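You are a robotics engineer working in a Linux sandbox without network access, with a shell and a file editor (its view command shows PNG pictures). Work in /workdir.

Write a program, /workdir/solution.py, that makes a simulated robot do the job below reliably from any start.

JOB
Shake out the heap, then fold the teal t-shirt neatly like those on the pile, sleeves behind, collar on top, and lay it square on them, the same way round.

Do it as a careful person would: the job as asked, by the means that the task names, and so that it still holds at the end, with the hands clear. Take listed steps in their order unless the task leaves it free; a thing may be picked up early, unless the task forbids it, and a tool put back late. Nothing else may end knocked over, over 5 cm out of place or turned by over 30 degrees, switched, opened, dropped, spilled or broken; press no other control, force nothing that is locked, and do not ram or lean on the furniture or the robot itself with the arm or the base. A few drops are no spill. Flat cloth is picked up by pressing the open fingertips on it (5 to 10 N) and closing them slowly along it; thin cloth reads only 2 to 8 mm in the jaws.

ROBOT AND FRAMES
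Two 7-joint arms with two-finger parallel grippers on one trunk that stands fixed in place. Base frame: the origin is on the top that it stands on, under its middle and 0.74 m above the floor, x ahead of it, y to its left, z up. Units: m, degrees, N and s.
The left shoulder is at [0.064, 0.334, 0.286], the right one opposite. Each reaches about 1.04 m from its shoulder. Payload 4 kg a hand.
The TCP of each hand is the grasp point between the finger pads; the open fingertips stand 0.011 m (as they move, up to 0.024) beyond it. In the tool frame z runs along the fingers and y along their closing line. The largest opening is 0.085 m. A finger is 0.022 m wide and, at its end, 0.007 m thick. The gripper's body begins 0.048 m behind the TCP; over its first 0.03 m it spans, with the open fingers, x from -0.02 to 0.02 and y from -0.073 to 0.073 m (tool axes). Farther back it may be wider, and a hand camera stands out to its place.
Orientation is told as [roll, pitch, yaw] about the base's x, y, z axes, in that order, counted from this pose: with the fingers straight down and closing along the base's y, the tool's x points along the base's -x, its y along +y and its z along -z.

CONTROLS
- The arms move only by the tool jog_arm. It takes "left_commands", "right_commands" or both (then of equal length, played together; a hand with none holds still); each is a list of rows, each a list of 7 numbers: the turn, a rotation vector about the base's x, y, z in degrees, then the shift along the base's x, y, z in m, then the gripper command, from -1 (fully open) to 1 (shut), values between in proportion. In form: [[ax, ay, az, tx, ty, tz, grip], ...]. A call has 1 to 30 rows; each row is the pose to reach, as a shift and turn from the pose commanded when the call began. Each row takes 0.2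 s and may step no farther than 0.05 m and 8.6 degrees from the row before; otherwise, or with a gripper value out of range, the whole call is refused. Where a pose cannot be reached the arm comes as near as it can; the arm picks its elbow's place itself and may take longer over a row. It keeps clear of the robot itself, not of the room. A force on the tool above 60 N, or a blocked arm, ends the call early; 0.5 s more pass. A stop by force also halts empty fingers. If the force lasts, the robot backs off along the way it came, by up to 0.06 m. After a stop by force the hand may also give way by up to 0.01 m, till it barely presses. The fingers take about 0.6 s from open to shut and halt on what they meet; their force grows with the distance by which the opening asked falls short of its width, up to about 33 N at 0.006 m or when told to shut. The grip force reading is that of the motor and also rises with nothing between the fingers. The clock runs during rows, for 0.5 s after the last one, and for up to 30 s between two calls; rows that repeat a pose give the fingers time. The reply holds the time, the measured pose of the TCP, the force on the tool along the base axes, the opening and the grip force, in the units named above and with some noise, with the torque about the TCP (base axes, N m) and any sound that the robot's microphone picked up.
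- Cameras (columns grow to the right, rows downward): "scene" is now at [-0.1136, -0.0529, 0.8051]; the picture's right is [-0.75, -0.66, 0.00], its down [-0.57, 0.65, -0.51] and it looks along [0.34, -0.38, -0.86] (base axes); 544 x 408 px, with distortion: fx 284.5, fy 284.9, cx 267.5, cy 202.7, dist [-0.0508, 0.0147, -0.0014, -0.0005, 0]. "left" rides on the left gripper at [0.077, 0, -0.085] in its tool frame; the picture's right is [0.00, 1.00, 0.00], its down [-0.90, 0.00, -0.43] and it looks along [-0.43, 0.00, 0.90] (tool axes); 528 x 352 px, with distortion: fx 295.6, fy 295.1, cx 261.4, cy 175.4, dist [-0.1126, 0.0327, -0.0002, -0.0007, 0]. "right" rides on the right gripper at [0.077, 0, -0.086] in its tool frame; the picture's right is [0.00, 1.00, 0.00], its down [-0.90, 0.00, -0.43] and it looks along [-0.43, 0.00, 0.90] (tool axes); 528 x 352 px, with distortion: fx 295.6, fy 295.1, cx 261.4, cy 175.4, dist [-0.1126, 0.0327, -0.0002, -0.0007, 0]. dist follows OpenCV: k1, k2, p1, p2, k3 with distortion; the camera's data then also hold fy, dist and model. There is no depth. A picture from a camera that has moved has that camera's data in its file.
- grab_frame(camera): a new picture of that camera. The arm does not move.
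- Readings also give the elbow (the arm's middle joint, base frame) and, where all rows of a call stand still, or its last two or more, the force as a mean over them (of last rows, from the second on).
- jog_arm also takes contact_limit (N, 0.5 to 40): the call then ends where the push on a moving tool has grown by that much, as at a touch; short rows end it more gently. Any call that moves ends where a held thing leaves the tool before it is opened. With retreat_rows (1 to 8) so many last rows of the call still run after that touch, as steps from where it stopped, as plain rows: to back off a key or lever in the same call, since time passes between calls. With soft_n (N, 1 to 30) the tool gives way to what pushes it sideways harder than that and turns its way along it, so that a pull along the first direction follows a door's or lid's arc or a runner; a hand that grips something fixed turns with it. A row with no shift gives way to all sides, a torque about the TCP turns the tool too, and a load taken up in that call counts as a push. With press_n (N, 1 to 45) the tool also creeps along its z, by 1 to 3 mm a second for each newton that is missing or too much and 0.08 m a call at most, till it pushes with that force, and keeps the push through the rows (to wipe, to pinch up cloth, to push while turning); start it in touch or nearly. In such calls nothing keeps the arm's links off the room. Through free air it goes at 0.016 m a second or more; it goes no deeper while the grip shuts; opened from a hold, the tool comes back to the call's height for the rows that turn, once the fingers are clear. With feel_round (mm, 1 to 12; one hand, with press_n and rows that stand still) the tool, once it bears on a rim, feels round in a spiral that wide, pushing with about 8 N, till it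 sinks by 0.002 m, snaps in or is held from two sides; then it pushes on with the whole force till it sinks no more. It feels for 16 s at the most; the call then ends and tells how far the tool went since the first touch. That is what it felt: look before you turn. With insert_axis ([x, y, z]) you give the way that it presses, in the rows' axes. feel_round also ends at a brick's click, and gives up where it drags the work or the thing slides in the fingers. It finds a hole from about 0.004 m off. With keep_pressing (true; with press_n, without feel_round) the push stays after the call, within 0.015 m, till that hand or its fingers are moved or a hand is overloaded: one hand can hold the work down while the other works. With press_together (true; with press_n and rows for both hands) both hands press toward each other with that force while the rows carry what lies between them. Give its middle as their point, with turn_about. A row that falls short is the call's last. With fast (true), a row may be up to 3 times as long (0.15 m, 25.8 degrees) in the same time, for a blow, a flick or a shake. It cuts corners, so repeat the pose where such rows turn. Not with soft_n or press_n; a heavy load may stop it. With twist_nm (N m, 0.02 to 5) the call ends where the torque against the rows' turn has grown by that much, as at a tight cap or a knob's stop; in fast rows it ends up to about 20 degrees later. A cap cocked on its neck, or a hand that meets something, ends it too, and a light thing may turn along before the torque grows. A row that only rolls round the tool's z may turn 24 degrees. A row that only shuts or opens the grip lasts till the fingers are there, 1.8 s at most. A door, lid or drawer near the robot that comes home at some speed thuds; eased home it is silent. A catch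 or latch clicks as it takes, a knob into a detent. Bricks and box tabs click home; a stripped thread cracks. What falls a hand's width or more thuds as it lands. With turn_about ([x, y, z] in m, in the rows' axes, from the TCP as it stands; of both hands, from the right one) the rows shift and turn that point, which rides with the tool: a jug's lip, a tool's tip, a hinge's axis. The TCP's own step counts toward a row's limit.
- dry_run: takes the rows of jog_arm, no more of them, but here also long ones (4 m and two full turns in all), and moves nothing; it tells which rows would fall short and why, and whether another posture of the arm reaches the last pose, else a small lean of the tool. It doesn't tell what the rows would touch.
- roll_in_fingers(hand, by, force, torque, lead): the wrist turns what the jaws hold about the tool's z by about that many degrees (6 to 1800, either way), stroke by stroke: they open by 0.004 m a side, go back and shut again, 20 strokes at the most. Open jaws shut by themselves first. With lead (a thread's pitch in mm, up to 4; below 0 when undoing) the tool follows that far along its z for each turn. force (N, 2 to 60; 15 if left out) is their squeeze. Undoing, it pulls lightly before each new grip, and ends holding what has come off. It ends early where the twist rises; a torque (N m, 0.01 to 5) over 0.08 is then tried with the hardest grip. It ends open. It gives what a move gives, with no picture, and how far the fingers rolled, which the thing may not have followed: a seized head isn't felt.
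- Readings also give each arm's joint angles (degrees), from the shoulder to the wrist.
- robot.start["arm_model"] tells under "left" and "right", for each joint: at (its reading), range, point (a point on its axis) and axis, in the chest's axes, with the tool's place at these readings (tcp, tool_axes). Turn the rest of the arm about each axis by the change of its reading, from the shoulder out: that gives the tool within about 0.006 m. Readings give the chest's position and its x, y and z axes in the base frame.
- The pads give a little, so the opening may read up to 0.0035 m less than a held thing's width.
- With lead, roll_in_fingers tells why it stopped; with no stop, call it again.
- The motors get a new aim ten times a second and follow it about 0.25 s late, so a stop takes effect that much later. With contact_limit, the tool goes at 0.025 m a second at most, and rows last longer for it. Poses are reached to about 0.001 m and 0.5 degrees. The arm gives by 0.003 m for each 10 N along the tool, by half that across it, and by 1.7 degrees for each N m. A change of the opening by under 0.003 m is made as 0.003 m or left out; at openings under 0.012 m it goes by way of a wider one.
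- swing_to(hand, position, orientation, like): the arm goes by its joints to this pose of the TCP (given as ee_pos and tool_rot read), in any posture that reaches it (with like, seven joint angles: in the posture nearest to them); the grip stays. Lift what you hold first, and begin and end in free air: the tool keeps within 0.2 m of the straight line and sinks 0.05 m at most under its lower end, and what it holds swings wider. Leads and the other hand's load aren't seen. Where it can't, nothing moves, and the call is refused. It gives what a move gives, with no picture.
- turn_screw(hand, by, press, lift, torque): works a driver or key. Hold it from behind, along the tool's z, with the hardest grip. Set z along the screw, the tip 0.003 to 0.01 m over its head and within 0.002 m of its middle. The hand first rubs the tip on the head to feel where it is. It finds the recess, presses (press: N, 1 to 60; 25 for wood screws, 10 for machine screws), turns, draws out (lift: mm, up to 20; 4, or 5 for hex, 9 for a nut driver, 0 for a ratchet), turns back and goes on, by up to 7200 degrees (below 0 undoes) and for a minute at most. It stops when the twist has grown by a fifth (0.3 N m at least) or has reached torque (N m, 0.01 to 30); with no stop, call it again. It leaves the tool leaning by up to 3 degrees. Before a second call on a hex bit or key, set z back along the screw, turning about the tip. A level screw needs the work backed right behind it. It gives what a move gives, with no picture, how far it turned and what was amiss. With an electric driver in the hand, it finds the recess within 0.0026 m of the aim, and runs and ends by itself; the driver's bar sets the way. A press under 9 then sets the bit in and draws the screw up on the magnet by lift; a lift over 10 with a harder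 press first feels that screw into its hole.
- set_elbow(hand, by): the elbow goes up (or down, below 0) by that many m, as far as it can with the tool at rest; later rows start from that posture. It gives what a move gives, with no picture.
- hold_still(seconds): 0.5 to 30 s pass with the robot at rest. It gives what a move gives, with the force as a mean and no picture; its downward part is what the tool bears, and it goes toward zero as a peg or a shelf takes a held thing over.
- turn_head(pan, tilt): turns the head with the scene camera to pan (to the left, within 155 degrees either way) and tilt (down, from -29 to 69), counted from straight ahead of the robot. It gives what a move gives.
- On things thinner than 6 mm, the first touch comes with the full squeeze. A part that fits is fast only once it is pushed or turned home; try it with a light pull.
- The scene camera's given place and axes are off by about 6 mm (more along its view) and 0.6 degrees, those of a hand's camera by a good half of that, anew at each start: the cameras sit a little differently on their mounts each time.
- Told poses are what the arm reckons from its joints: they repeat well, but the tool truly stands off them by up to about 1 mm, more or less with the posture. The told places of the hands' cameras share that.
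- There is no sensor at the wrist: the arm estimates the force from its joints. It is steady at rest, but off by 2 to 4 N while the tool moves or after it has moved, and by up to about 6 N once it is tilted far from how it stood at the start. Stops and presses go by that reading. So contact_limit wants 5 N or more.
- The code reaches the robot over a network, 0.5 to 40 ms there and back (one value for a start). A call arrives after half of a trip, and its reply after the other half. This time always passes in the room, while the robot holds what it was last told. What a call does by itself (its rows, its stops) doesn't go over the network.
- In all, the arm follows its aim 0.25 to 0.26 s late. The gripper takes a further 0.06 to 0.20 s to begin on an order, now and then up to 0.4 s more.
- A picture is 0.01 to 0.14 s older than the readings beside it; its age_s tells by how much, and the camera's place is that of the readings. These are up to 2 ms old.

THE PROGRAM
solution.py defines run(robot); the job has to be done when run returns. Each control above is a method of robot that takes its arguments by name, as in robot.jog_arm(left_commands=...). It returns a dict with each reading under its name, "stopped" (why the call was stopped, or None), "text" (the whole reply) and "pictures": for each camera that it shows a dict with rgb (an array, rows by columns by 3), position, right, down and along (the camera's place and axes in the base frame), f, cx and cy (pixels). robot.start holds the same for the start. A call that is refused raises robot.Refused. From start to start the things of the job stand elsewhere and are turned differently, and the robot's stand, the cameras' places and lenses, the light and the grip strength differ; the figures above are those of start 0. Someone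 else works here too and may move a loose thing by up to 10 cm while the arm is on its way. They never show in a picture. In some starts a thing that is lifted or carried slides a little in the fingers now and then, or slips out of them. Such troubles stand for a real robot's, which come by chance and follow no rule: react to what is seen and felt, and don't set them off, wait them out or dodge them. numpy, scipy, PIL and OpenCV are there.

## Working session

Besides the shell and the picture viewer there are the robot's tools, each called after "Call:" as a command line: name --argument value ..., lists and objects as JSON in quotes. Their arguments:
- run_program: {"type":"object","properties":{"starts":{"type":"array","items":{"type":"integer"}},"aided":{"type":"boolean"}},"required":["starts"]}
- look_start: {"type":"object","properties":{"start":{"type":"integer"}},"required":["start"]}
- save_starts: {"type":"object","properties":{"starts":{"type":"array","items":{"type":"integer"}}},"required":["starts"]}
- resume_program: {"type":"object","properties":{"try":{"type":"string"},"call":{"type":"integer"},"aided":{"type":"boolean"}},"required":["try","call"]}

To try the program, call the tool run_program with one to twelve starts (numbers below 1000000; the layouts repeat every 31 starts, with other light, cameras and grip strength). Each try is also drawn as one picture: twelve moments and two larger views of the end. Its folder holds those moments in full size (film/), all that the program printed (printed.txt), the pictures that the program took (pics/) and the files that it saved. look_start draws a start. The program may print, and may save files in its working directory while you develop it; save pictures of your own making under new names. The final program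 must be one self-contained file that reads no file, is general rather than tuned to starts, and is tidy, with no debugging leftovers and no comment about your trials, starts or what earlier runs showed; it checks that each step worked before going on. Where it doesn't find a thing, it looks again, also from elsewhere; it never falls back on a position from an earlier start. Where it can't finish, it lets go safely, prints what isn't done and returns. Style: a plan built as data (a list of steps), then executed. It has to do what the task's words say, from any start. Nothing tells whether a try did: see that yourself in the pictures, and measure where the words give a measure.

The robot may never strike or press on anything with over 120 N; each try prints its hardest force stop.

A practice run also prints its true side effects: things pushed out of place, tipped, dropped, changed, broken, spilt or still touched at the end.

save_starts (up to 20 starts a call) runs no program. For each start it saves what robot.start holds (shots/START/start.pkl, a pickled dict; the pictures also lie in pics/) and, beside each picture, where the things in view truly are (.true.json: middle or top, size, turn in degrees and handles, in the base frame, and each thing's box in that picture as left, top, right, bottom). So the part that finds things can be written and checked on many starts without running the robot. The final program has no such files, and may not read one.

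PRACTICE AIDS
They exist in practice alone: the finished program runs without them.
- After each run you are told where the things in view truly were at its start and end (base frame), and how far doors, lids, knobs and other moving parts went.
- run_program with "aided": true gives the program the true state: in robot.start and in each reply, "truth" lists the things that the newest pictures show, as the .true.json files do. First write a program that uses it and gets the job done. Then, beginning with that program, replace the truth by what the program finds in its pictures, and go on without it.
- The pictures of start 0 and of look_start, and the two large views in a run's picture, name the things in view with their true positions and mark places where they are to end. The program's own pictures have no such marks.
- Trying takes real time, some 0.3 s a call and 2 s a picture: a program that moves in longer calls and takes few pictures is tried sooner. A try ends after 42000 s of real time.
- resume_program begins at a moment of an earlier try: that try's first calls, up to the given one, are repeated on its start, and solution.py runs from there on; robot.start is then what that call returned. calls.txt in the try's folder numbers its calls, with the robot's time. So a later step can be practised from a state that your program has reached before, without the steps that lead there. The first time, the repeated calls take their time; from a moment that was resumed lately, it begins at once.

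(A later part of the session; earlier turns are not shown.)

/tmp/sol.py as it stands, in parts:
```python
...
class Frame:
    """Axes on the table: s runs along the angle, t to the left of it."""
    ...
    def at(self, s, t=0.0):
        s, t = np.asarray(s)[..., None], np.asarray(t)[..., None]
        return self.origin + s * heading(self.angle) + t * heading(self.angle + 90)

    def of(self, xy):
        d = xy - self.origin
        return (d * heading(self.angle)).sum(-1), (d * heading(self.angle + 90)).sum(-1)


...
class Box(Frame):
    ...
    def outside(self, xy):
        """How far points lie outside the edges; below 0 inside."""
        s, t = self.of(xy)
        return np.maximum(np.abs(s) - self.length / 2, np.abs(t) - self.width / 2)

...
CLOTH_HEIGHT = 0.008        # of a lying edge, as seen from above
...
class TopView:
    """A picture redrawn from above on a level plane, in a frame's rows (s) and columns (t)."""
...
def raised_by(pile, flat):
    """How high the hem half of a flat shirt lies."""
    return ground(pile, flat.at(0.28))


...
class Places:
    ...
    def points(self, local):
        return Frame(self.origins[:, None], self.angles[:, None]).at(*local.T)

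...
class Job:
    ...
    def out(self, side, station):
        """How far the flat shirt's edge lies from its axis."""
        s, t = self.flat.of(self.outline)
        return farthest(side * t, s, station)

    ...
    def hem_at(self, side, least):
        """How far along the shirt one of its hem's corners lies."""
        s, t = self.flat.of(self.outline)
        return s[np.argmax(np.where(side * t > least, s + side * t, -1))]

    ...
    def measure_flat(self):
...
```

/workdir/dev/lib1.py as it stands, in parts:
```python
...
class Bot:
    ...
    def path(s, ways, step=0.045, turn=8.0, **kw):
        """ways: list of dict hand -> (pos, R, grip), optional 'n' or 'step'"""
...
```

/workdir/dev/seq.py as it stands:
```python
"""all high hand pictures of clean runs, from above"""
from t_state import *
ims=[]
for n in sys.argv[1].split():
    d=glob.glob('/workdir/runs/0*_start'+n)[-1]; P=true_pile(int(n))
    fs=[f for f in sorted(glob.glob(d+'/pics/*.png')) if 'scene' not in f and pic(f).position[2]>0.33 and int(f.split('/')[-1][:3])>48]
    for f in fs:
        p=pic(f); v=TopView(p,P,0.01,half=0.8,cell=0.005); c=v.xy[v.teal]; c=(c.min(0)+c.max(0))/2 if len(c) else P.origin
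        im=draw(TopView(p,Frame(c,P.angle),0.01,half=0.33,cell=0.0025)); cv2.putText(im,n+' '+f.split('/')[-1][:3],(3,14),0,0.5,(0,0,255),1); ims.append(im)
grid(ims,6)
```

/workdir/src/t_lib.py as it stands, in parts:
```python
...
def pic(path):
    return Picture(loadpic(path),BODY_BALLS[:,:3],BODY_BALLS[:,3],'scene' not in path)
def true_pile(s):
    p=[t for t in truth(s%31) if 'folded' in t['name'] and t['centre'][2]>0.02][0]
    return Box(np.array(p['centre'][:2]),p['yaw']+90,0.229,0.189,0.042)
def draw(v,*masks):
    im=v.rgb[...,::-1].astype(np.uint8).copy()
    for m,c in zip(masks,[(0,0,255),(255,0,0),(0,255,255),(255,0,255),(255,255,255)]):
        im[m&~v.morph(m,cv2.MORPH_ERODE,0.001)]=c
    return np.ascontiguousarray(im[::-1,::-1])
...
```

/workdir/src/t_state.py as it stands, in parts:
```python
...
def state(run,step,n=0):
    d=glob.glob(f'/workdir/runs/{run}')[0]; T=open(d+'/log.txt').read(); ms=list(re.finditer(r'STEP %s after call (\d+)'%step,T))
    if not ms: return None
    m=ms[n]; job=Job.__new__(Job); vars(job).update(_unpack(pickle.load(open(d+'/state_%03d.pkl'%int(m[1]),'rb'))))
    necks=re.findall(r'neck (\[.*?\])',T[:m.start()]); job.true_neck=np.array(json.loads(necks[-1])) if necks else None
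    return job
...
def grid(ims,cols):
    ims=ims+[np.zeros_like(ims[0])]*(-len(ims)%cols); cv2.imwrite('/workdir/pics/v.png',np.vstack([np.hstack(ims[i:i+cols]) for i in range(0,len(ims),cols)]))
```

Call:
run_program --starts '[776,777,783,778,785,786,792,793,797,801,803,805]'

```text
start 776: the program ran to its end; ended at 378 s after 133 calls; force stops 0; side effects: none; picture: runs/041_start776/film.png
truly, at the start (base frame, m): teal t-shirt middle [0.184, 0.133, 0.031], its own corners (two of the hem, then the upper outer ends) [[0.118, 0.176, 0.001], [0.181, 0.139, 0.002], [0.162, 0.022, 0.001], [0.188, 0.226, 0.001]], the middle of its top edge [0.236, 0.062, 0.005], 20% lying open; folded teal t-shirt middle [0.359, -0.109, 0.031], turned -137.0 degrees; folded teal t-shirt middle [0.35, -0.116, 0.01], turned -140.0 degrees
truly, at the end (base frame, m): teal t-shirt middle [0.345, -0.091, 0.058], its own corners (two of the hem, then the upper outer ends) [[0.399, -0.135, 0.061], [0.38, -0.153, 0.056], [0.318, -0.128, 0.054], [0.361, -0.096, 0.057]], the middle of its top edge [0.421, -0.168, 0.045], 25% lying open

start 777: the program ran to its end; ended at 1299 s after 523 calls; force stops 0; side effects: none; picture: runs/041_start777/film.png
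truly, at the start (base frame, m): teal t-shirt middle [0.195, 0.06, 0.031], its own corners (two of the hem, then the upper outer ends) [[0.121, 0.085, 0.001], [0.191, 0.065, 0.002], [0.202, -0.053, 0.001], [0.176, 0.151, 0.001]], the middle of its top edge [0.263, 0.005, 0.005], 21% lying open; folded teal t-shirt middle [0.382, -0.15, 0.031], turned -138.0 degrees; folded teal t-shirt middle [0.372, -0.157, 0.01], turned -140.0 degrees
truly, at the end (base frame, m): teal t-shirt middle [0.388, -0.148, 0.059], its own corners (two of the hem, then the upper outer ends) [[0.421, -0.08, 0.057], [0.399, -0.225, 0.043], [0.365, -0.233, 0.042], [0.405, -0.199, 0.068]], the middle of its top edge [0.458, -0.223, 0.042], 27% lying open; folded teal t-shirt middle [0.361, -0.154, 0.031], turned -144.0 degrees

start 783: the program ran to its end; ended at 378 s after 139 calls; force stops 0; side effects: none; picture: runs/041_start783/film.png
truly, at the start (base frame, m): teal t-shirt middle [0.497, 0.089, 0.031], its own corners (two of the hem, then the upper outer ends) [[0.483, 0.166, 0.001], [0.499, 0.095, 0.002], [0.401, 0.029, 0.001], [0.567, 0.15, 0.001]], the middle of its top edge [0.481, 0.002, 0.005], 20% lying open; folded teal t-shirt middle [0.472, -0.235, 0.031], turned 179.0 degrees; folded teal t-shirt middle [0.462, -0.233, 0.01], turned 176.0 degrees
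truly, at the end (base frame, m): teal t-shirt middle [0.485, -0.221, 0.056], its own corners (two of the hem, then the upper outer ends) [[0.524, -0.282, 0.049], [0.465, -0.289, 0.05], [0.527, -0.249, 0.056], [0.452, -0.268, 0.065]], the middle of its top edge [0.493, -0.34, 0.043], 27% lying open; folded teal t-shirt middle [0.472, -0.235, 0.031], turned 179.0 degrees; folded teal t-shirt middle [0.462, -0.233, 0.01], turned 176.0 degrees

start 778: the program ran to its end; ended at 375 s after 140 calls; force stops 0; side effects: none; picture: runs/041_start778/film.png
truly, at the start (base frame, m): teal t-shirt middle [0.18, 0.149, 0.031], its own corners (two of the hem, then the upper outer ends) [[0.12, 0.198, 0.001], [0.178, 0.155, 0.002], [0.147, 0.041, 0.001], [0.194, 0.241, 0.001]], the middle of its top edge [0.225, 0.073, 0.005], 20% lying open; folded teal t-shirt middle [0.32, -0.06, 0.031], turned -126.0 degrees; folded teal t-shirt middle [0.32, -0.063, 0.01], turned -129.0 degrees
truly, at the end (base frame, m): teal t-shirt middle [0.317, -0.047, 0.057], its own corners (two of the hem, then the upper outer ends) [[0.387, -0.092, 0.056], [0.334, -0.104, 0.051], [0.319, -0.076, 0.058], [0.322, -0.088, 0.07]], the middle of its top edge [0.413, -0.1, 0.043], 27% lying open

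start 785: the program ran to its end; ended at 399 s after 143 calls; force stops 0; side effects: none; picture: runs/041_start785/film.png
truly, at the start (base frame, m): teal t-shirt middle [0.426, 0.065, 0.031], its own corners (two of the hem, then the upper outer ends) [[0.404, 0.14, 0.001], [0.428, 0.071, 0.002], [0.337, -0.005, 0.001], [0.49, 0.133, 0.001]], the middle of its top edge [0.419, -0.023, 0.005], 20% lying open; folded teal t-shirt middle [0.454, -0.237, 0.031], turned -179.0 degrees; folded teal t-shirt middle [0.446, -0.236, 0.01], turned 179.0 degrees
truly, at the end (base frame, m): teal t-shirt middle [0.457, -0.237, 0.056], its own corners (two of the hem, then the upper outer ends) [[0.505, -0.275, 0.052], [0.424, -0.273, 0.046], [0.482, -0.26, 0.043], [0.438, -0.321, 0.056]], the middle of its top edge [0.452, -0.359, 0.022], 30% lying open; folded teal t-shirt middle [0.454, -0.237, 0.031], turned -179.0 degrees; folded teal t-shirt middle [0.446, -0.236, 0.01], turned 179.0 degrees

start 786: the program ran to its end; ended at 389 s after 145 calls; force stops 0; side effects: none; picture: runs/041_start786/film.png
truly, at the start (base frame, m): teal t-shirt middle [0.201, 0.138, 0.031], its own corners (two of the hem, then the upper outer ends) [[0.15, 0.197, 0.001], [0.2, 0.144, 0.002], [0.147, 0.038, 0.001], [0.232, 0.225, 0.001]], the middle of its top edge [0.23, 0.055, 0.005], 20% lying open; folded teal t-shirt middle [0.323, -0.145, 0.031], turned -135.0 degrees; folded teal t-shirt middle [0.315, -0.15, 0.01], turned -137.0 degrees
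truly, at the end (base frame, m): teal t-shirt middle [0.318, -0.13, 0.058], its own corners (two of the hem, then the upper outer ends) [[0.37, -0.166, 0.05], [0.343, -0.172, 0.051], [0.295, -0.161, 0.057], [0.356, -0.133, 0.061]], the middle of its top edge [0.392, -0.212, 0.043], 26% lying open; folded teal t-shirt middle [0.323, -0.145, 0.031], turned -135.0 degrees

start 792: the program ran to its end; ended at 373 s after 133 calls; force stops 0; side effects: none; picture: runs/041_start792/film.png
truly, at the start (base frame, m): teal t-shirt middle [0.523, 0.077, 0.031], its own corners (two of the hem, then the upper outer ends) [[0.525, 0.155, 0.001], [0.526, 0.082, 0.002], [0.416, 0.038, 0.001], [0.604, 0.122, 0.001]], the middle of its top edge [0.489, -0.004, 0.005], 20% lying open; folded teal t-shirt middle [0.503, -0.241, 0.031], turned 176.0 degrees; folded teal t-shirt middle [0.491, -0.239, 0.01], turned 173.0 degrees
truly, at the end (base frame, m): teal t-shirt middle [0.507, -0.235, 0.055], its own corners (two of the hem, then the upper outer ends) [[0.57, -0.299, 0.043], [0.482, -0.282, 0.046], [0.491, -0.257, 0.052], [0.496, -0.313, 0.043]], the middle of its top edge [0.49, -0.356, 0.041], 31% lying open; folded teal t-shirt middle [0.503, -0.241, 0.031], turned 176.0 degrees; folded teal t-shirt middle [0.491, -0.239, 0.01], turned 173.0 degrees

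start 793: the program ran to its end; ended at 376 s after 134 calls; force stops 0; side effects: none; picture: runs/041_start793/film.png
truly, at the start (base frame, m): teal t-shirt middle [0.152, 0.143, 0.031], its own corners (two of the hem, then the upper outer ends) [[0.082, 0.178, 0.001], [0.149, 0.148, 0.002], [0.141, 0.03, 0.001], [0.146, 0.235, 0.001]], the middle of its top edge [0.21, 0.077, 0.005], 21% lying open; folded teal t-shirt middle [0.385, -0.098, 0.031], turned -137.0 degrees; folded teal t-shirt middle [0.377, -0.104, 0.01], turned -139.0 degrees
truly, at the end (base frame, m): teal t-shirt middle [0.372, -0.082, 0.056], its own corners (two of the hem, then the upper outer ends) [[0.413, -0.118, 0.05], [0.401, -0.139, 0.05], [0.364, -0.13, 0.052], [0.416, -0.072, 0.057]], the middle of its top edge [0.447, -0.177, 0.044], 27% lying open

start 797: the program ran to its end; ended at 363 s after 137 calls; force stops 0; side effects: none; picture: runs/041_start797/film.png
truly, at the start (base frame, m): teal t-shirt middle [0.607, 0.056, 0.031], its own corners (two of the hem, then the upper outer ends) [[0.61, 0.134, 0.001], [0.61, 0.061, 0.002], [0.5, 0.018, 0.001], [0.688, 0.1, 0.001]], the middle of its top edge [0.572, -0.025, 0.005], 20% lying open; folded teal t-shirt middle [0.459, -0.221, 0.031], turned -172.0 degrees; folded teal t-shirt middle [0.456, -0.223, 0.01], turned -175.0 degrees
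truly, at the end (base frame, m): teal t-shirt middle [0.463, -0.208, 0.054], its own corners (two of the hem, then the upper outer ends) [[0.505, -0.279, 0.046], [0.445, -0.263, 0.048], [0.485, -0.234, 0.049], [0.436, -0.261, 0.061]], the middle of its top edge [0.478, -0.321, 0.043], 28% lying open; folded teal t-shirt middle [0.459, -0.221, 0.031], turned -172.0 degrees; folded teal t-shirt middle [0.456, -0.223, 0.01], turned -175.0 degrees

start 801: the program ran to its end; ended at 1072 s after 441 calls; force stops 0; side effects: none; picture: runs/041_start801/film.png
truly, at the start (base frame, m): teal t-shirt middle [0.157, 0.122, 0.031], its own corners (two of the hem, then the upper outer ends) [[0.12, 0.19, 0.001], [0.157, 0.128, 0.002], [0.084, 0.035, 0.001], [0.205, 0.201, 0.001]], the middle of its top edge [0.168, 0.034, 0.005], 20% lying open; folded teal t-shirt middle [0.349, -0.104, 0.031], turned -127.0 degrees; folded teal t-shirt middle [0.348, -0.108, 0.01], turned -130.0 degrees
truly, at the end (base frame, m): teal t-shirt middle [0.313, -0.172, 0.023], its own corners (two of the hem, then the upper outer ends) [[0.53, -0.154, 0.006], [0.352, -0.259, 0.003], [0.177, -0.263, 0.001], [0.294, 0.024, 0.012]], the middle of its top edge [0.155, -0.134, 0.011], 65% lying open; folded teal t-shirt middle [0.348, -0.109, 0.01], turned -130.0 degrees
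Giving up, as the shirt doesn't lie flat. Not done: see that it lies flat; fold one side and its sleeve onto the back; fold the other side onto the back; tuck in what sticks out; fold it in half, collar on top; see how it lies on the pile; lift it by its fold and lay it square on the pile; see that it lies square on the pile; take the hands away

start 803: the program ran to its end; ended at 427 s after 150 calls; force stops 0; side effects: none; picture: runs/041_start803/film.png
truly, at the start (base frame, m): teal t-shirt middle [0.52, -0.374, 0.031], its own corners (two of the hem, then the upper outer ends) [[0.541, -0.299, 0.001], [0.524, -0.37, 0.002], [0.407, -0.385, 0.001], [0.61, -0.351, 0.001]], the middle of its top edge [0.467, -0.444, 0.005], 21% lying open; folded teal t-shirt middle [0.286, -0.557, 0.031], turned 138.0 degrees; folded teal t-shirt middle [0.281, -0.553, 0.01], turned 136.0 degrees
truly, at the end (base frame, m): teal t-shirt middle [0.3, -0.544, 0.057], its own corners (two of the hem, then the upper outer ends) [[0.291, -0.639, 0.051], [0.215, -0.564, 0.057], [0.251, -0.527, 0.052], [0.306, -0.574, 0.05]], the middle of its top edge [0.236, -0.628, 0.044], 27% lying open; folded teal t-shirt middle [0.297, -0.557, 0.031], turned 144.0 degrees; folded teal t-shirt middle [0.296, -0.556, 0.01], turned 142.0 degrees

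start 805: the program ran to its end; ended at 363 s after 133 calls; force stops 1, the hardest at 60 N; side effects: none; picture: runs/041_start805/film.png
truly, at the start (base frame, m): teal t-shirt middle [0.579, -0.302, 0.031], its own corners (two of the hem, then the upper outer ends) [[0.614, -0.233, 0.001], [0.584, -0.299, 0.002], [0.466, -0.292, 0.001], [0.672, -0.296, 0.001]], the middle of its top edge [0.514, -0.361, 0.005], 20% lying open; folded teal t-shirt middle [0.332, -0.432, 0.031], turned 136.0 degrees; folded teal t-shirt middle [0.327, -0.426, 0.01], turned 134.0 degrees
truly, at the end (base frame, m): teal t-shirt middle [0.348, -0.419, 0.056], its own corners (two of the hem, then the upper outer ends) [[0.319, -0.494, 0.05], [0.295, -0.447, 0.049], [0.341, -0.473, 0.057], [0.281, -0.438, 0.053]], the middle of its top edge [0.258, -0.494, 0.043], 28% lying open; folded teal t-shirt middle [0.332, -0.432, 0.031], turned 136.0 degrees; folded teal t-shirt middle [0.327, -0.426, 0.01], turned 134.0 degrees
```

```bash
cd /workdir/src; export PYTHONPATH=.:../dev:$PYTHONPATH; python3 ../dev/clean.py '041_*' 777=0.361,-0.154,-144 803=0.297,-0.557,144; cp ../pics/v.png ../pics/w.png; sed -i 's/grid(ims,6)/grid(ims[:int(sys.argv[2]) if len(sys.argv)>2 else None],7)/; s/half=0.33,cell=0.0025/half=0.33,cell=0.003/' ../dev/seq.py; python3 ../dev/seq.py 801 35
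```

```text
776 L 1 size 224 x 186  beyond pile: fold  10 collar -15 left   3 right  -6  out of own side  4  4 turn 0.0
777 L 2 size 228 x 201  beyond pile: fold -10 collar  11 left  17 right  -5  out of own side  2  3 turn 3.0
778 L 3 size 223 x 199  beyond pile: fold  -5 collar   0 left  18 right  -7  out of own side  7  4 turn 3.0
783 L 8 size 228 x 201  beyond pile: fold   8 collar  -1 left  18 right  -6  out of own side  5  9 turn 4.5
785 L10 size 242 x 191  beyond pile: fold   1 collar  13 left   9 right  -8  out of own side  6  5 turn 3.0
786 L11 size 225 x 188  beyond pile: fold   3 collar  -2 left   6 right  -5  out of own side  6  1 turn -3.5
792 L17 size 237 x 214  beyond pile: fold  -6 collar  14 left  16 right   8  out of own side  5  6 turn 0.0
793 L18 size 234 x 177  beyond pile: fold  11 collar  -5 left  -1 right -11  out of own side  3  3 turn 0.0
797 L22 size 238 x 193  beyond pile: fold   6 collar   2 left  12 right  -7  out of own side  5  2 turn 1.5
801 L26 size 320 x 257  beyond pile: fold  44 collar  55 left -10 right  76  out of own side  8  6 turn -2.5
803 L28 size 220 x 194  beyond pile: fold   3 collar -12 left   1 right   4  out of own side  7  3 turn 0.0
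805 L30 size 229 x 191  beyond pile: fold  16 collar -11 left   3 right  -1  out of own side  9  8 turn -2.0
```

View /workdir/pics/w.png

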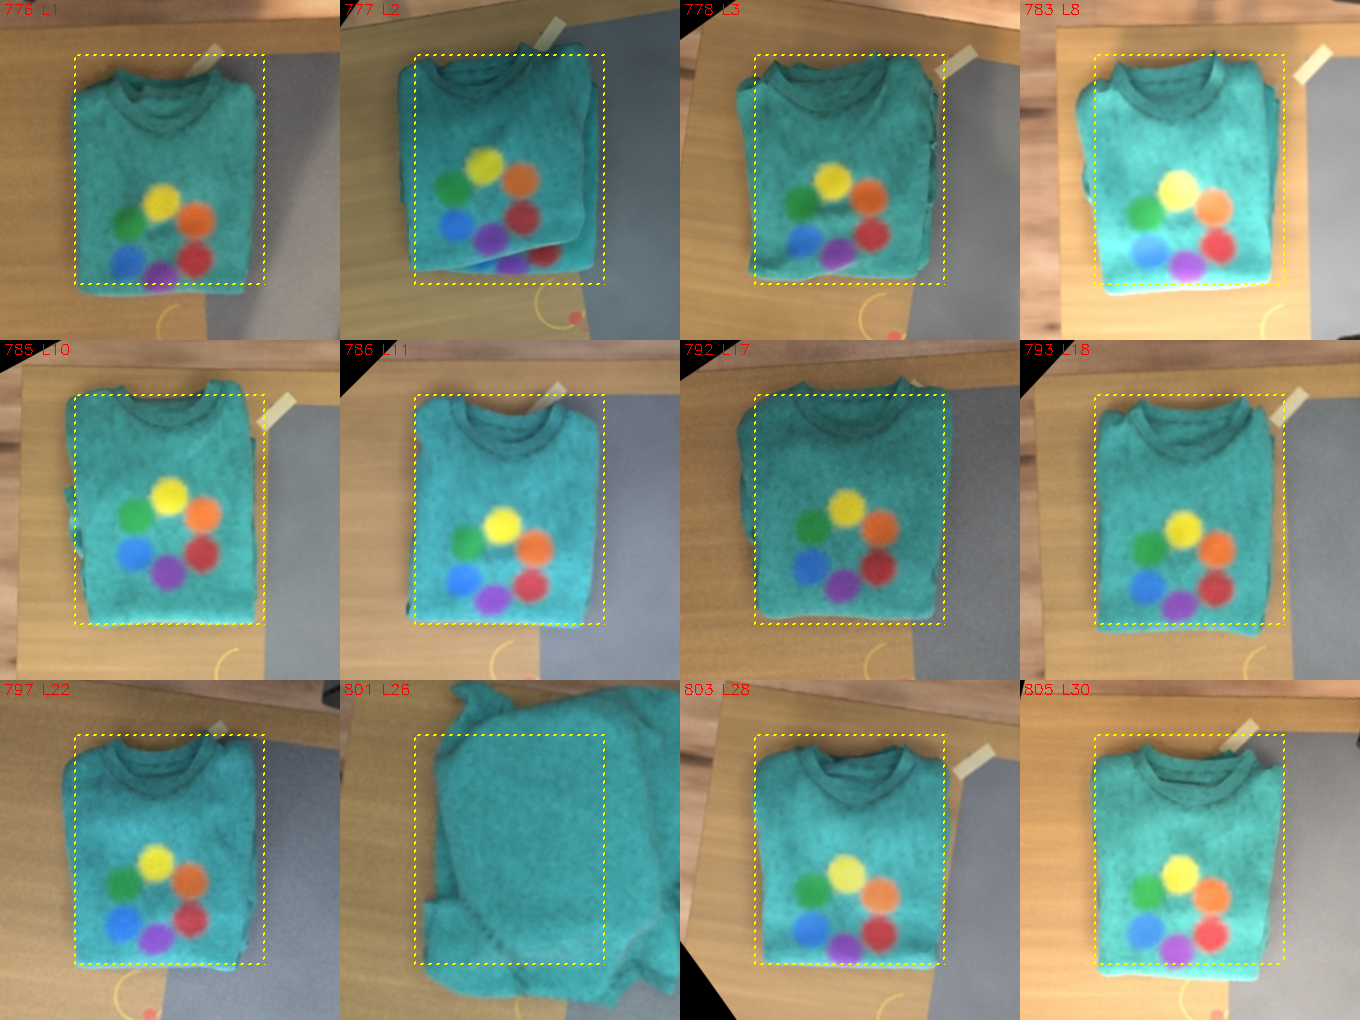

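View /workdir/pics/v.png

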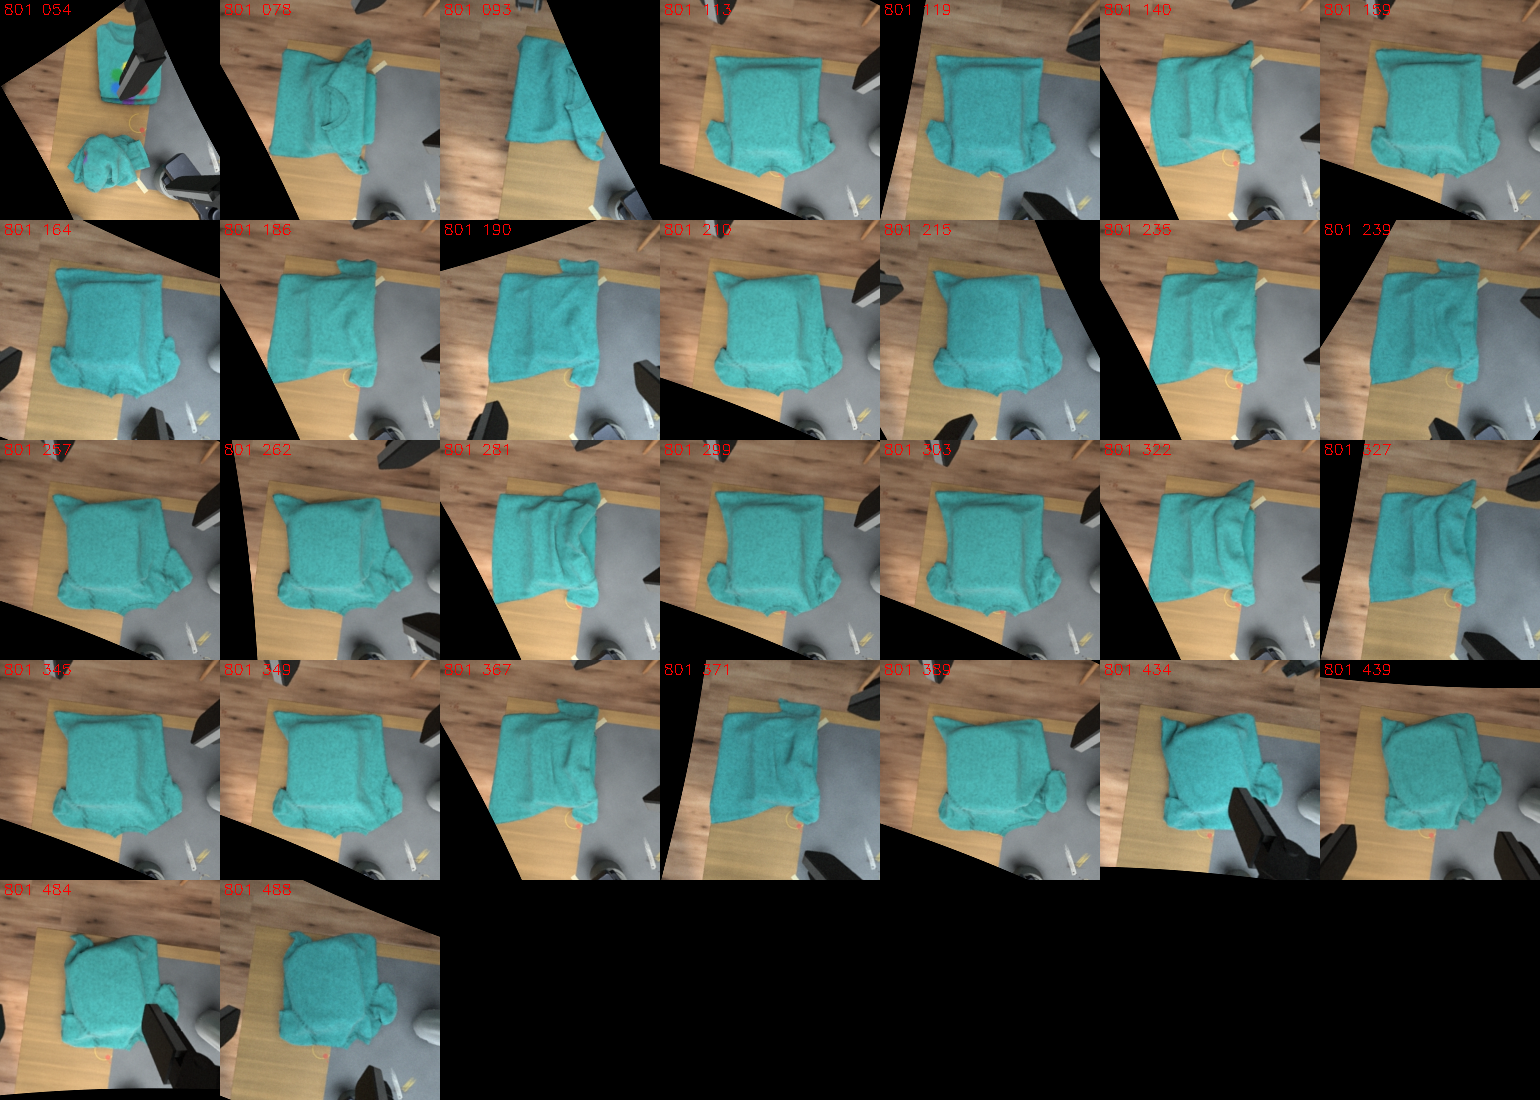

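```bash
cd /workdir/src; export PYTHONPATH=.:../dev:$PYTHONPATH; cat > ../dev/mf.py <<'E'
from t_state import *
def diag(j,tag):
    try: j.measure_flat(); r='ok'
    except Trouble as e: r=str(e)
    outs=np.array([[j.out(k,s) for s in (0.06,0.12,0.18,0.25,0.3,0.36)] for k in (1,-1)])
    print(tag,r,'len %.3f'%np.mean([j.hem_at(k,0.1) for k in (1,-1)]),'raised %.3f'%raised_by(j.pile,j.flat),'neck s %.3f'%j.pile.of(j.flat.origin)[0],'hem s %.3f'%(j.pile.of(j.laid.origin)[0]),(1000*outs).round().tolist())
def with_pic(j,P):
    def look(points,angle=0.0,height=CLOTH_HEIGHT,shun=None):
        j.view=TopView(P,Frame((points.min(0)+points.max(0))/2,angle),height); return j.view,'left'
    j.look=look; return j
if __name__=='__main__':
  for n in (113,119,159,164,210,299,303,345):
    diag(with_pic(state('037_start677','measure'),pic(glob.glob('../runs/041_start801/pics/%03d_*.png'%n)[0])),n)
  for d in sorted(glob.glob('../runs/03[5-8]_*')+glob.glob('../runs/040*')):
    r=os.path.basename(d); b=state(r,'left side')
    if b and b.on_pile: diag(with_pic(state(r,'measure'),b.view.picture),r[-3:]+' L%d'%(int(r[-3:])%31))
E
python3 ../dev/mf.py | sed 's/\.0,/,/g; s/\.0\]/]/g';  python3 ../dev/seq.py 777 42
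```

```text
113 the shirt doesn't lie flat len 0.353 raised 0.040 neck s -0.190 hem s 0.150 [[111, 132, 94, 115, 139, nan], [200, 253, 228, 181, 175, 169]]
119 the shirt doesn't lie flat len 0.354 raised 0.040 neck s -0.187 hem s 0.150 [[113, 134, 99, 122, 149, nan], [196, 250, 225, 176, 169, 162]]
159 ok len 0.381 raised 0.040 neck s -0.221 hem s 0.150 [[155, 200, 188, nan, 128, 142], [172, 174, 150, 156, 160, 150]]
164 ok len 0.382 raised 0.040 neck s -0.216 hem s 0.150 [[159, 203, 194, 134, 131, 144], [172, 174, 148, 154, 161, 149]]
210 the shirt doesn't lie flat len 0.358 raised 0.040 neck s -0.210 hem s 0.150 [[131, 121, nan, nan, 126, 144], [221, 248, 223, 185, 176, 161]]
299 the shirt doesn't lie flat len 0.358 raised 0.040 neck s -0.193 hem s 0.150 [[131, 124, nan, 110, 134, 55], [215, 256, 227, 188, 179, 172]]
303 the shirt doesn't lie flat len 0.359 raised 0.040 neck s -0.193 hem s 0.150 [[132, 125, 90, 111, 136, 55], [217, 258, 229, 186, 178, 172]]
345 the shirt doesn't lie flat len 0.364 raised 0.040 neck s -0.212 hem s 0.150 [[130, 119, nan, nan, 116, 145], [221, 254, 224, 198, 189, 176]]
591 L2 ok len 0.410 raised 0.041 neck s -0.244 hem s 0.148 [[160, 200, 189, 140, 142, 145], [168, 214, 141, 138, 143, 153]]
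592 L3 ok len 0.413 raised 0.041 neck s -0.252 hem s 0.150 [[152, 213, 197, 141, 146, 147], [184, 214, 142, 141, 144, 156]]
595 L6 ok len 0.413 raised 0.040 neck s -0.242 hem s 0.150 [[144, 205, 178, 149, 151, 158], [165, 206, 133, 129, 135, 148]]
600 L11 ok len 0.407 raised 0.040 neck s -0.248 hem s 0.151 [[168, 204, 183, 149, 152, 157], [172, 183, 143, 131, 134, 142]]
607 L18 ok len 0.404 raised 0.043 neck s -0.233 hem s 0.150 [[162, 166, 169, 145, 153, 162], [169, 222, 142, 132, 133, 140]]
615 L26 ok len 0.407 raised 0.040 neck s -0.239 hem s 0.150 [[158, 214, 173, 143, 145, 150], [156, 213, 153, 142, 143, 152]]
636 L16 ok len 0.399 raised 0.042 neck s -0.236 hem s 0.148 [[166, 179, 179, 138, 141, 145], [136, 181, 139, 132, 137, 145]]
646 L26 ok len 0.411 raised 0.041 neck s -0.246 hem s 0.149 [[167, 188, 175, 142, 146, 153], [135, 194, 149, 139, 140, 145]]
652 L1 ok len 0.399 raised 0.041 neck s -0.236 hem s 0.151 [[178, 217, 196, 145, 151, 160], [170, 198, 135, 127, 131, 140]]
654 L3 ok len 0.394 raised 0.041 neck s -0.228 hem s 0.149 [[163, 195, 167, 140, 132, 151], [181, 172, 136, 135, 143, 152]]
667 L16 ok len 0.368 raised 0.041 neck s -0.204 hem s 0.149 [[157, 186, 140, 133, 135, 147], [178, 187, 150, 149, 153, 157]]
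669 L18 ok len 0.397 raised 0.039 neck s -0.245 hem s 0.148 [[168, 191, 160, 136, 139, 147], [187, 194, 140, 137, 141, 151]]
677 L26 ok len 0.399 raised 0.040 neck s -0.236 hem s 0.150 [[173, 197, 163, 149, 151, 160], [171, 195, 130, 119, 125, 141]]
684 L2 ok len 0.394 raised 0.041 neck s -0.246 hem s 0.150 [[169, 192, 155, 149, 152, 157], [172, 182, 141, 129, 128, 134]]
686 L4 ok len 0.402 raised 0.042 neck s -0.235 hem s 0.149 [[168, 204, 189, 136, 140, 148], [160, 168, 138, 133, 136, 142]]
693 L11 ok len 0.403 raised 0.039 neck s -0.242 hem s 0.150 [[160, 186, 173, 134, 135, 138], [181, 181, 148, 142, 149, 163]]
745 L1 ok len 0.410 raised 0.043 neck s -0.248 hem s 0.151 [[171, 196, 188, 147, 147, 150], [163, 153, 130, 133, 139, 147]]
748 L4 ok len 0.403 raised 0.041 neck s -0.239 hem s 0.148 [[167, 195, 148, 134, 137, 143], [174, 182, 141, 140, 145, 154]]
755 L11 ok len 0.407 raised 0.040 neck s -0.248 hem s 0.150 [[168, 203, 179, 149, 153, 157], [177, 201, 144, 127, 130, 144]]
760 L16 ok len 0.408 raised 0.040 neck s -0.239 hem s 0.151 [[165, 210, 196, 144, 148, 153], [183, 206, 136, 136, 142, 149]]
762 L18 ok len 0.377 raised 0.041 neck s -0.218 hem s 0.149 [[169, 196, 180, 135, 133, 132], [177, 208, 132, 139, 147, 151]]
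```

View /workdir/pics/v.png

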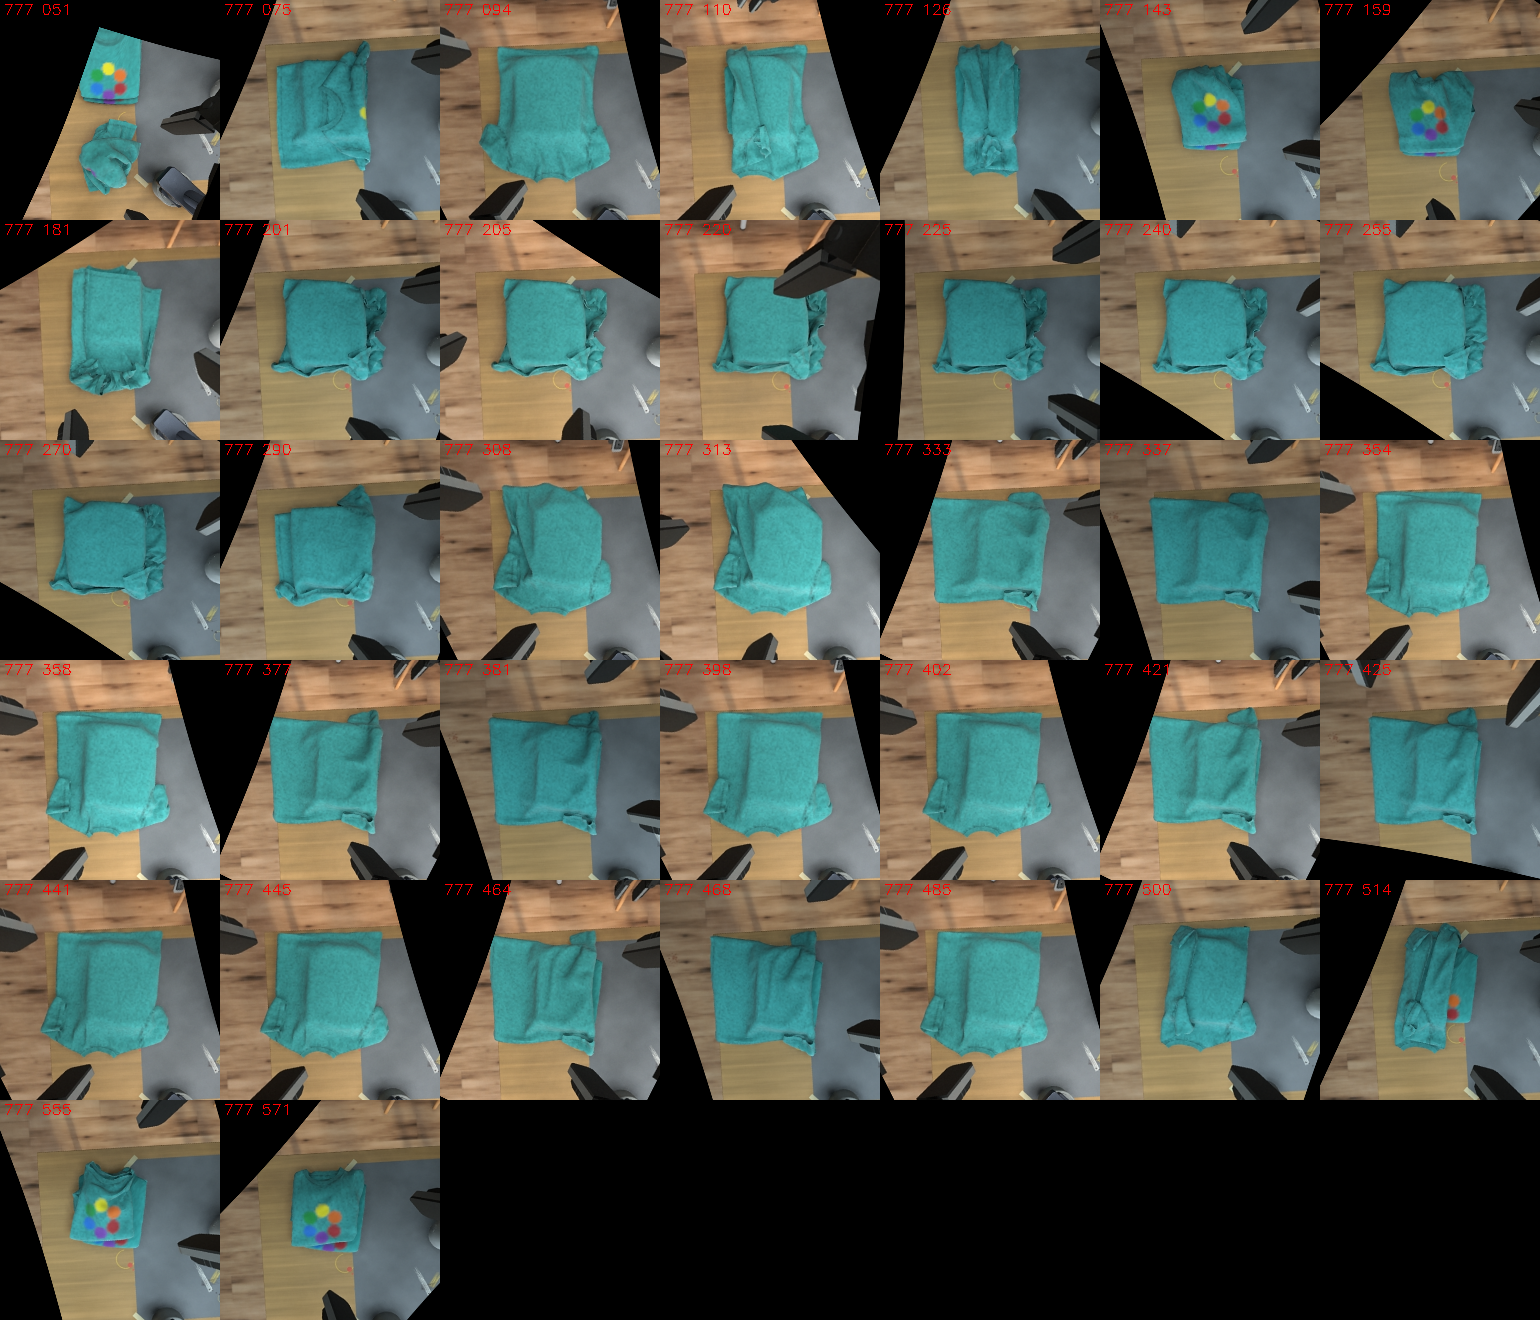

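```bash
cd /workdir/src; export PYTHONPATH=.:../dev:$PYTHONPATH; cat > /tmp/x.py <<'E'
from t_state import *
ims=[]
for r,n in (('041_start801',113),('041_start801',159),('041_start801',299),('041_start777',94),('041_start777',126),('041_start777',143)):
    P=true_pile(int(r[-3:])); p=pic(glob.glob('../runs/%s/pics/%03d_*.png'%(r,n))[0])
    v=TopView(p,Frame(P.at(-0.04),P.angle),0.01,half=0.25,cell=0.001); im=draw(v).astype(np.float32)
    g=im.mean(-1)+1; m=cv2.GaussianBlur(g,(0,0),14); im=np.clip(im*((g/m)**1.3)[...,None],0,255).astype(np.uint8)
    im[((np.abs(P.outside(v.xy))<0.0006)&(np.indices(im.shape[:2]).sum(0)%8<3))[::-1,::-1]]=(0,255,255); ims.append(im)
grid(ims,3)
E
python3 /tmp/x.py; sed -n '60,102p' ../runs/041_start801/calls.txt | awk '{printf "%s %s %s; ",$1,$2,substr($4,1,4)}'; echo; sed -n '/STEP spread/,/STEP left/p' ../runs/037_start677/log.txt | cut -c1-150;  sed -n '/STEP spread/,/STEP left/p' ../runs/040_start762/log.txt | cut -c1-150
```

```text
60 202.8 grab; 61 205.4 swin; 62 208.4 swin; 63 209.7 jog_; 64 209.7 grab; 65 210.5 jog_; 66 210.5 grab; 67 212.1 jog_; 68 214.2 jog_; 69 216.7 jog_; 70 220.1 jog_; 71 224.8 swin; 72 226.1 jog_; 73 226.1 grab; 74 227.9 swin; 75 231.9 swin; 76 232.7 jog_; 77 232.7 grab; 78 234.1 jog_; 79 234.1 grab; 80 235.4 jog_; 81 237.6 jog_; 82 240.3 jog_; 83 244.0 jog_; 84 245.4 jog_; 85 248.2 jog_; 86 254.8 jog_; 87 259.6 swin; 88 262.2 swin; 89 263.5 jog_; 90 263.5 grab; 91 265.5 jog_; 92 271.6 swin; 93 277.5 swin; 94 278.8 jog_; 95 278.8 grab; 96 290.7 swin; 97 295.0 swin; 98 295.8 jog_; 99 295.8 grab; 100 296.5 jog_; 101 296.6 grab; 102 298.1 jog_; 
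 188.7  1072 STEP spread after call 56
 199.4  1082    truth own [[0.331, 0.134, 0.002], [0.555, -0.042, 0.003], [0.453, -0.267, 0.0], [0.161, -0.044, 0.012]] neck [0.376, -0.055, 0.048] to
 199.4  1082    look v06_spread.png right eye [0.371, -0.094, 0.561]
 199.4  1082    front up False
 199.4  1082    route 4.6 l at [0.345, 0.126] yaw 321 lean 6/11 r at [0.541, -0.033] yaw 141 lean 6/30
 206.8  1089    shift left 0.004
 207.6  1091    shift right 0.004
 213.2  1196    pinched l w0.0035 g42 z0.027 F[1.3, 0.0, 9.3] r w0.0032 g41 z0.026 F[-0.5, -1.4, 6.6]
 219.1  1363    STOP jog_arm stopped in row 2 (right hand): the force on the tool changed by as much as was asked; the commanded pose now lies on the
 219.1  1363    taut 0.284 l w0.0032 g42 z0.471 F[-0.8, -2.1, -0.8] r w0.0032 g42 z0.472 F[2.0, 1.4, 0.2]
 221.9  1429    on 3.545
 228.7  1590 STEP measure after call 73
 237.8  1598    truth own [[0.58, -0.075, 0.005], [0.389, -0.312, 0.002], [0.131, -0.164, 0.004], [0.357, 0.086, 0.009]] neck [0.183, 0.044, 0.002] to
 237.8  1598    look v07_measure.png right eye [0.302, -0.143, 0.561]
 237.8  1598    outline s -0.0 0.406 0.03:-99/113 0.06:-171/173 0.12:-195/197 0.18:-130/163 0.24:-119/149 0.30:-125/151 0.36:-141/160 0.40:-141/163
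 237.8  1598 STEP left side after call 77
 176.2   738 STEP spread after call 54
 187.2   745    look v06_spread.png right eye [0.356, -0.066, 0.561]
 187.2   746    front up False
 187.2   746    route 4.4 l at [0.355, 0.146] yaw 313 lean 6/11 r at [0.53, -0.046] yaw 133 lean 6/30
 198.8   754    shift left 0.004
 199.7   755    shift right 0.004
 205.4   802    pinched l w0.0035 g25 z0.027 F[-2.4, 0.1, 7.3] r w0.0026 g25 z0.027 F[-0.1, 0.7, 7.2]
 211.7   878    STOP jog_arm stopped in row 2 (left hand): the force on the tool changed by as much as was asked; the commanded pose now lies on the 
 211.7   878    taut 0.304 l w0.0032 g25 z0.471 F[-2.6, -2.3, -1.3] r w0.0026 g25 z0.471 F[2.5, 3.6, -0.7]
 214.4   903    on 3.481
 221.3   977 STEP measure after call 71
 226.0   998    look v07_measure.png left eye [0.286, 0.021, 0.562]
 226.0   998    outline s -0.0 0.389 0.03:-128/108 0.06:-177/169 0.12:-208/196 0.18:-132/180 0.24:-136/135 0.30:-147/133 0.36:-151/132 0.40:nan/nan
 226.0   998 STEP left side after call 74
```

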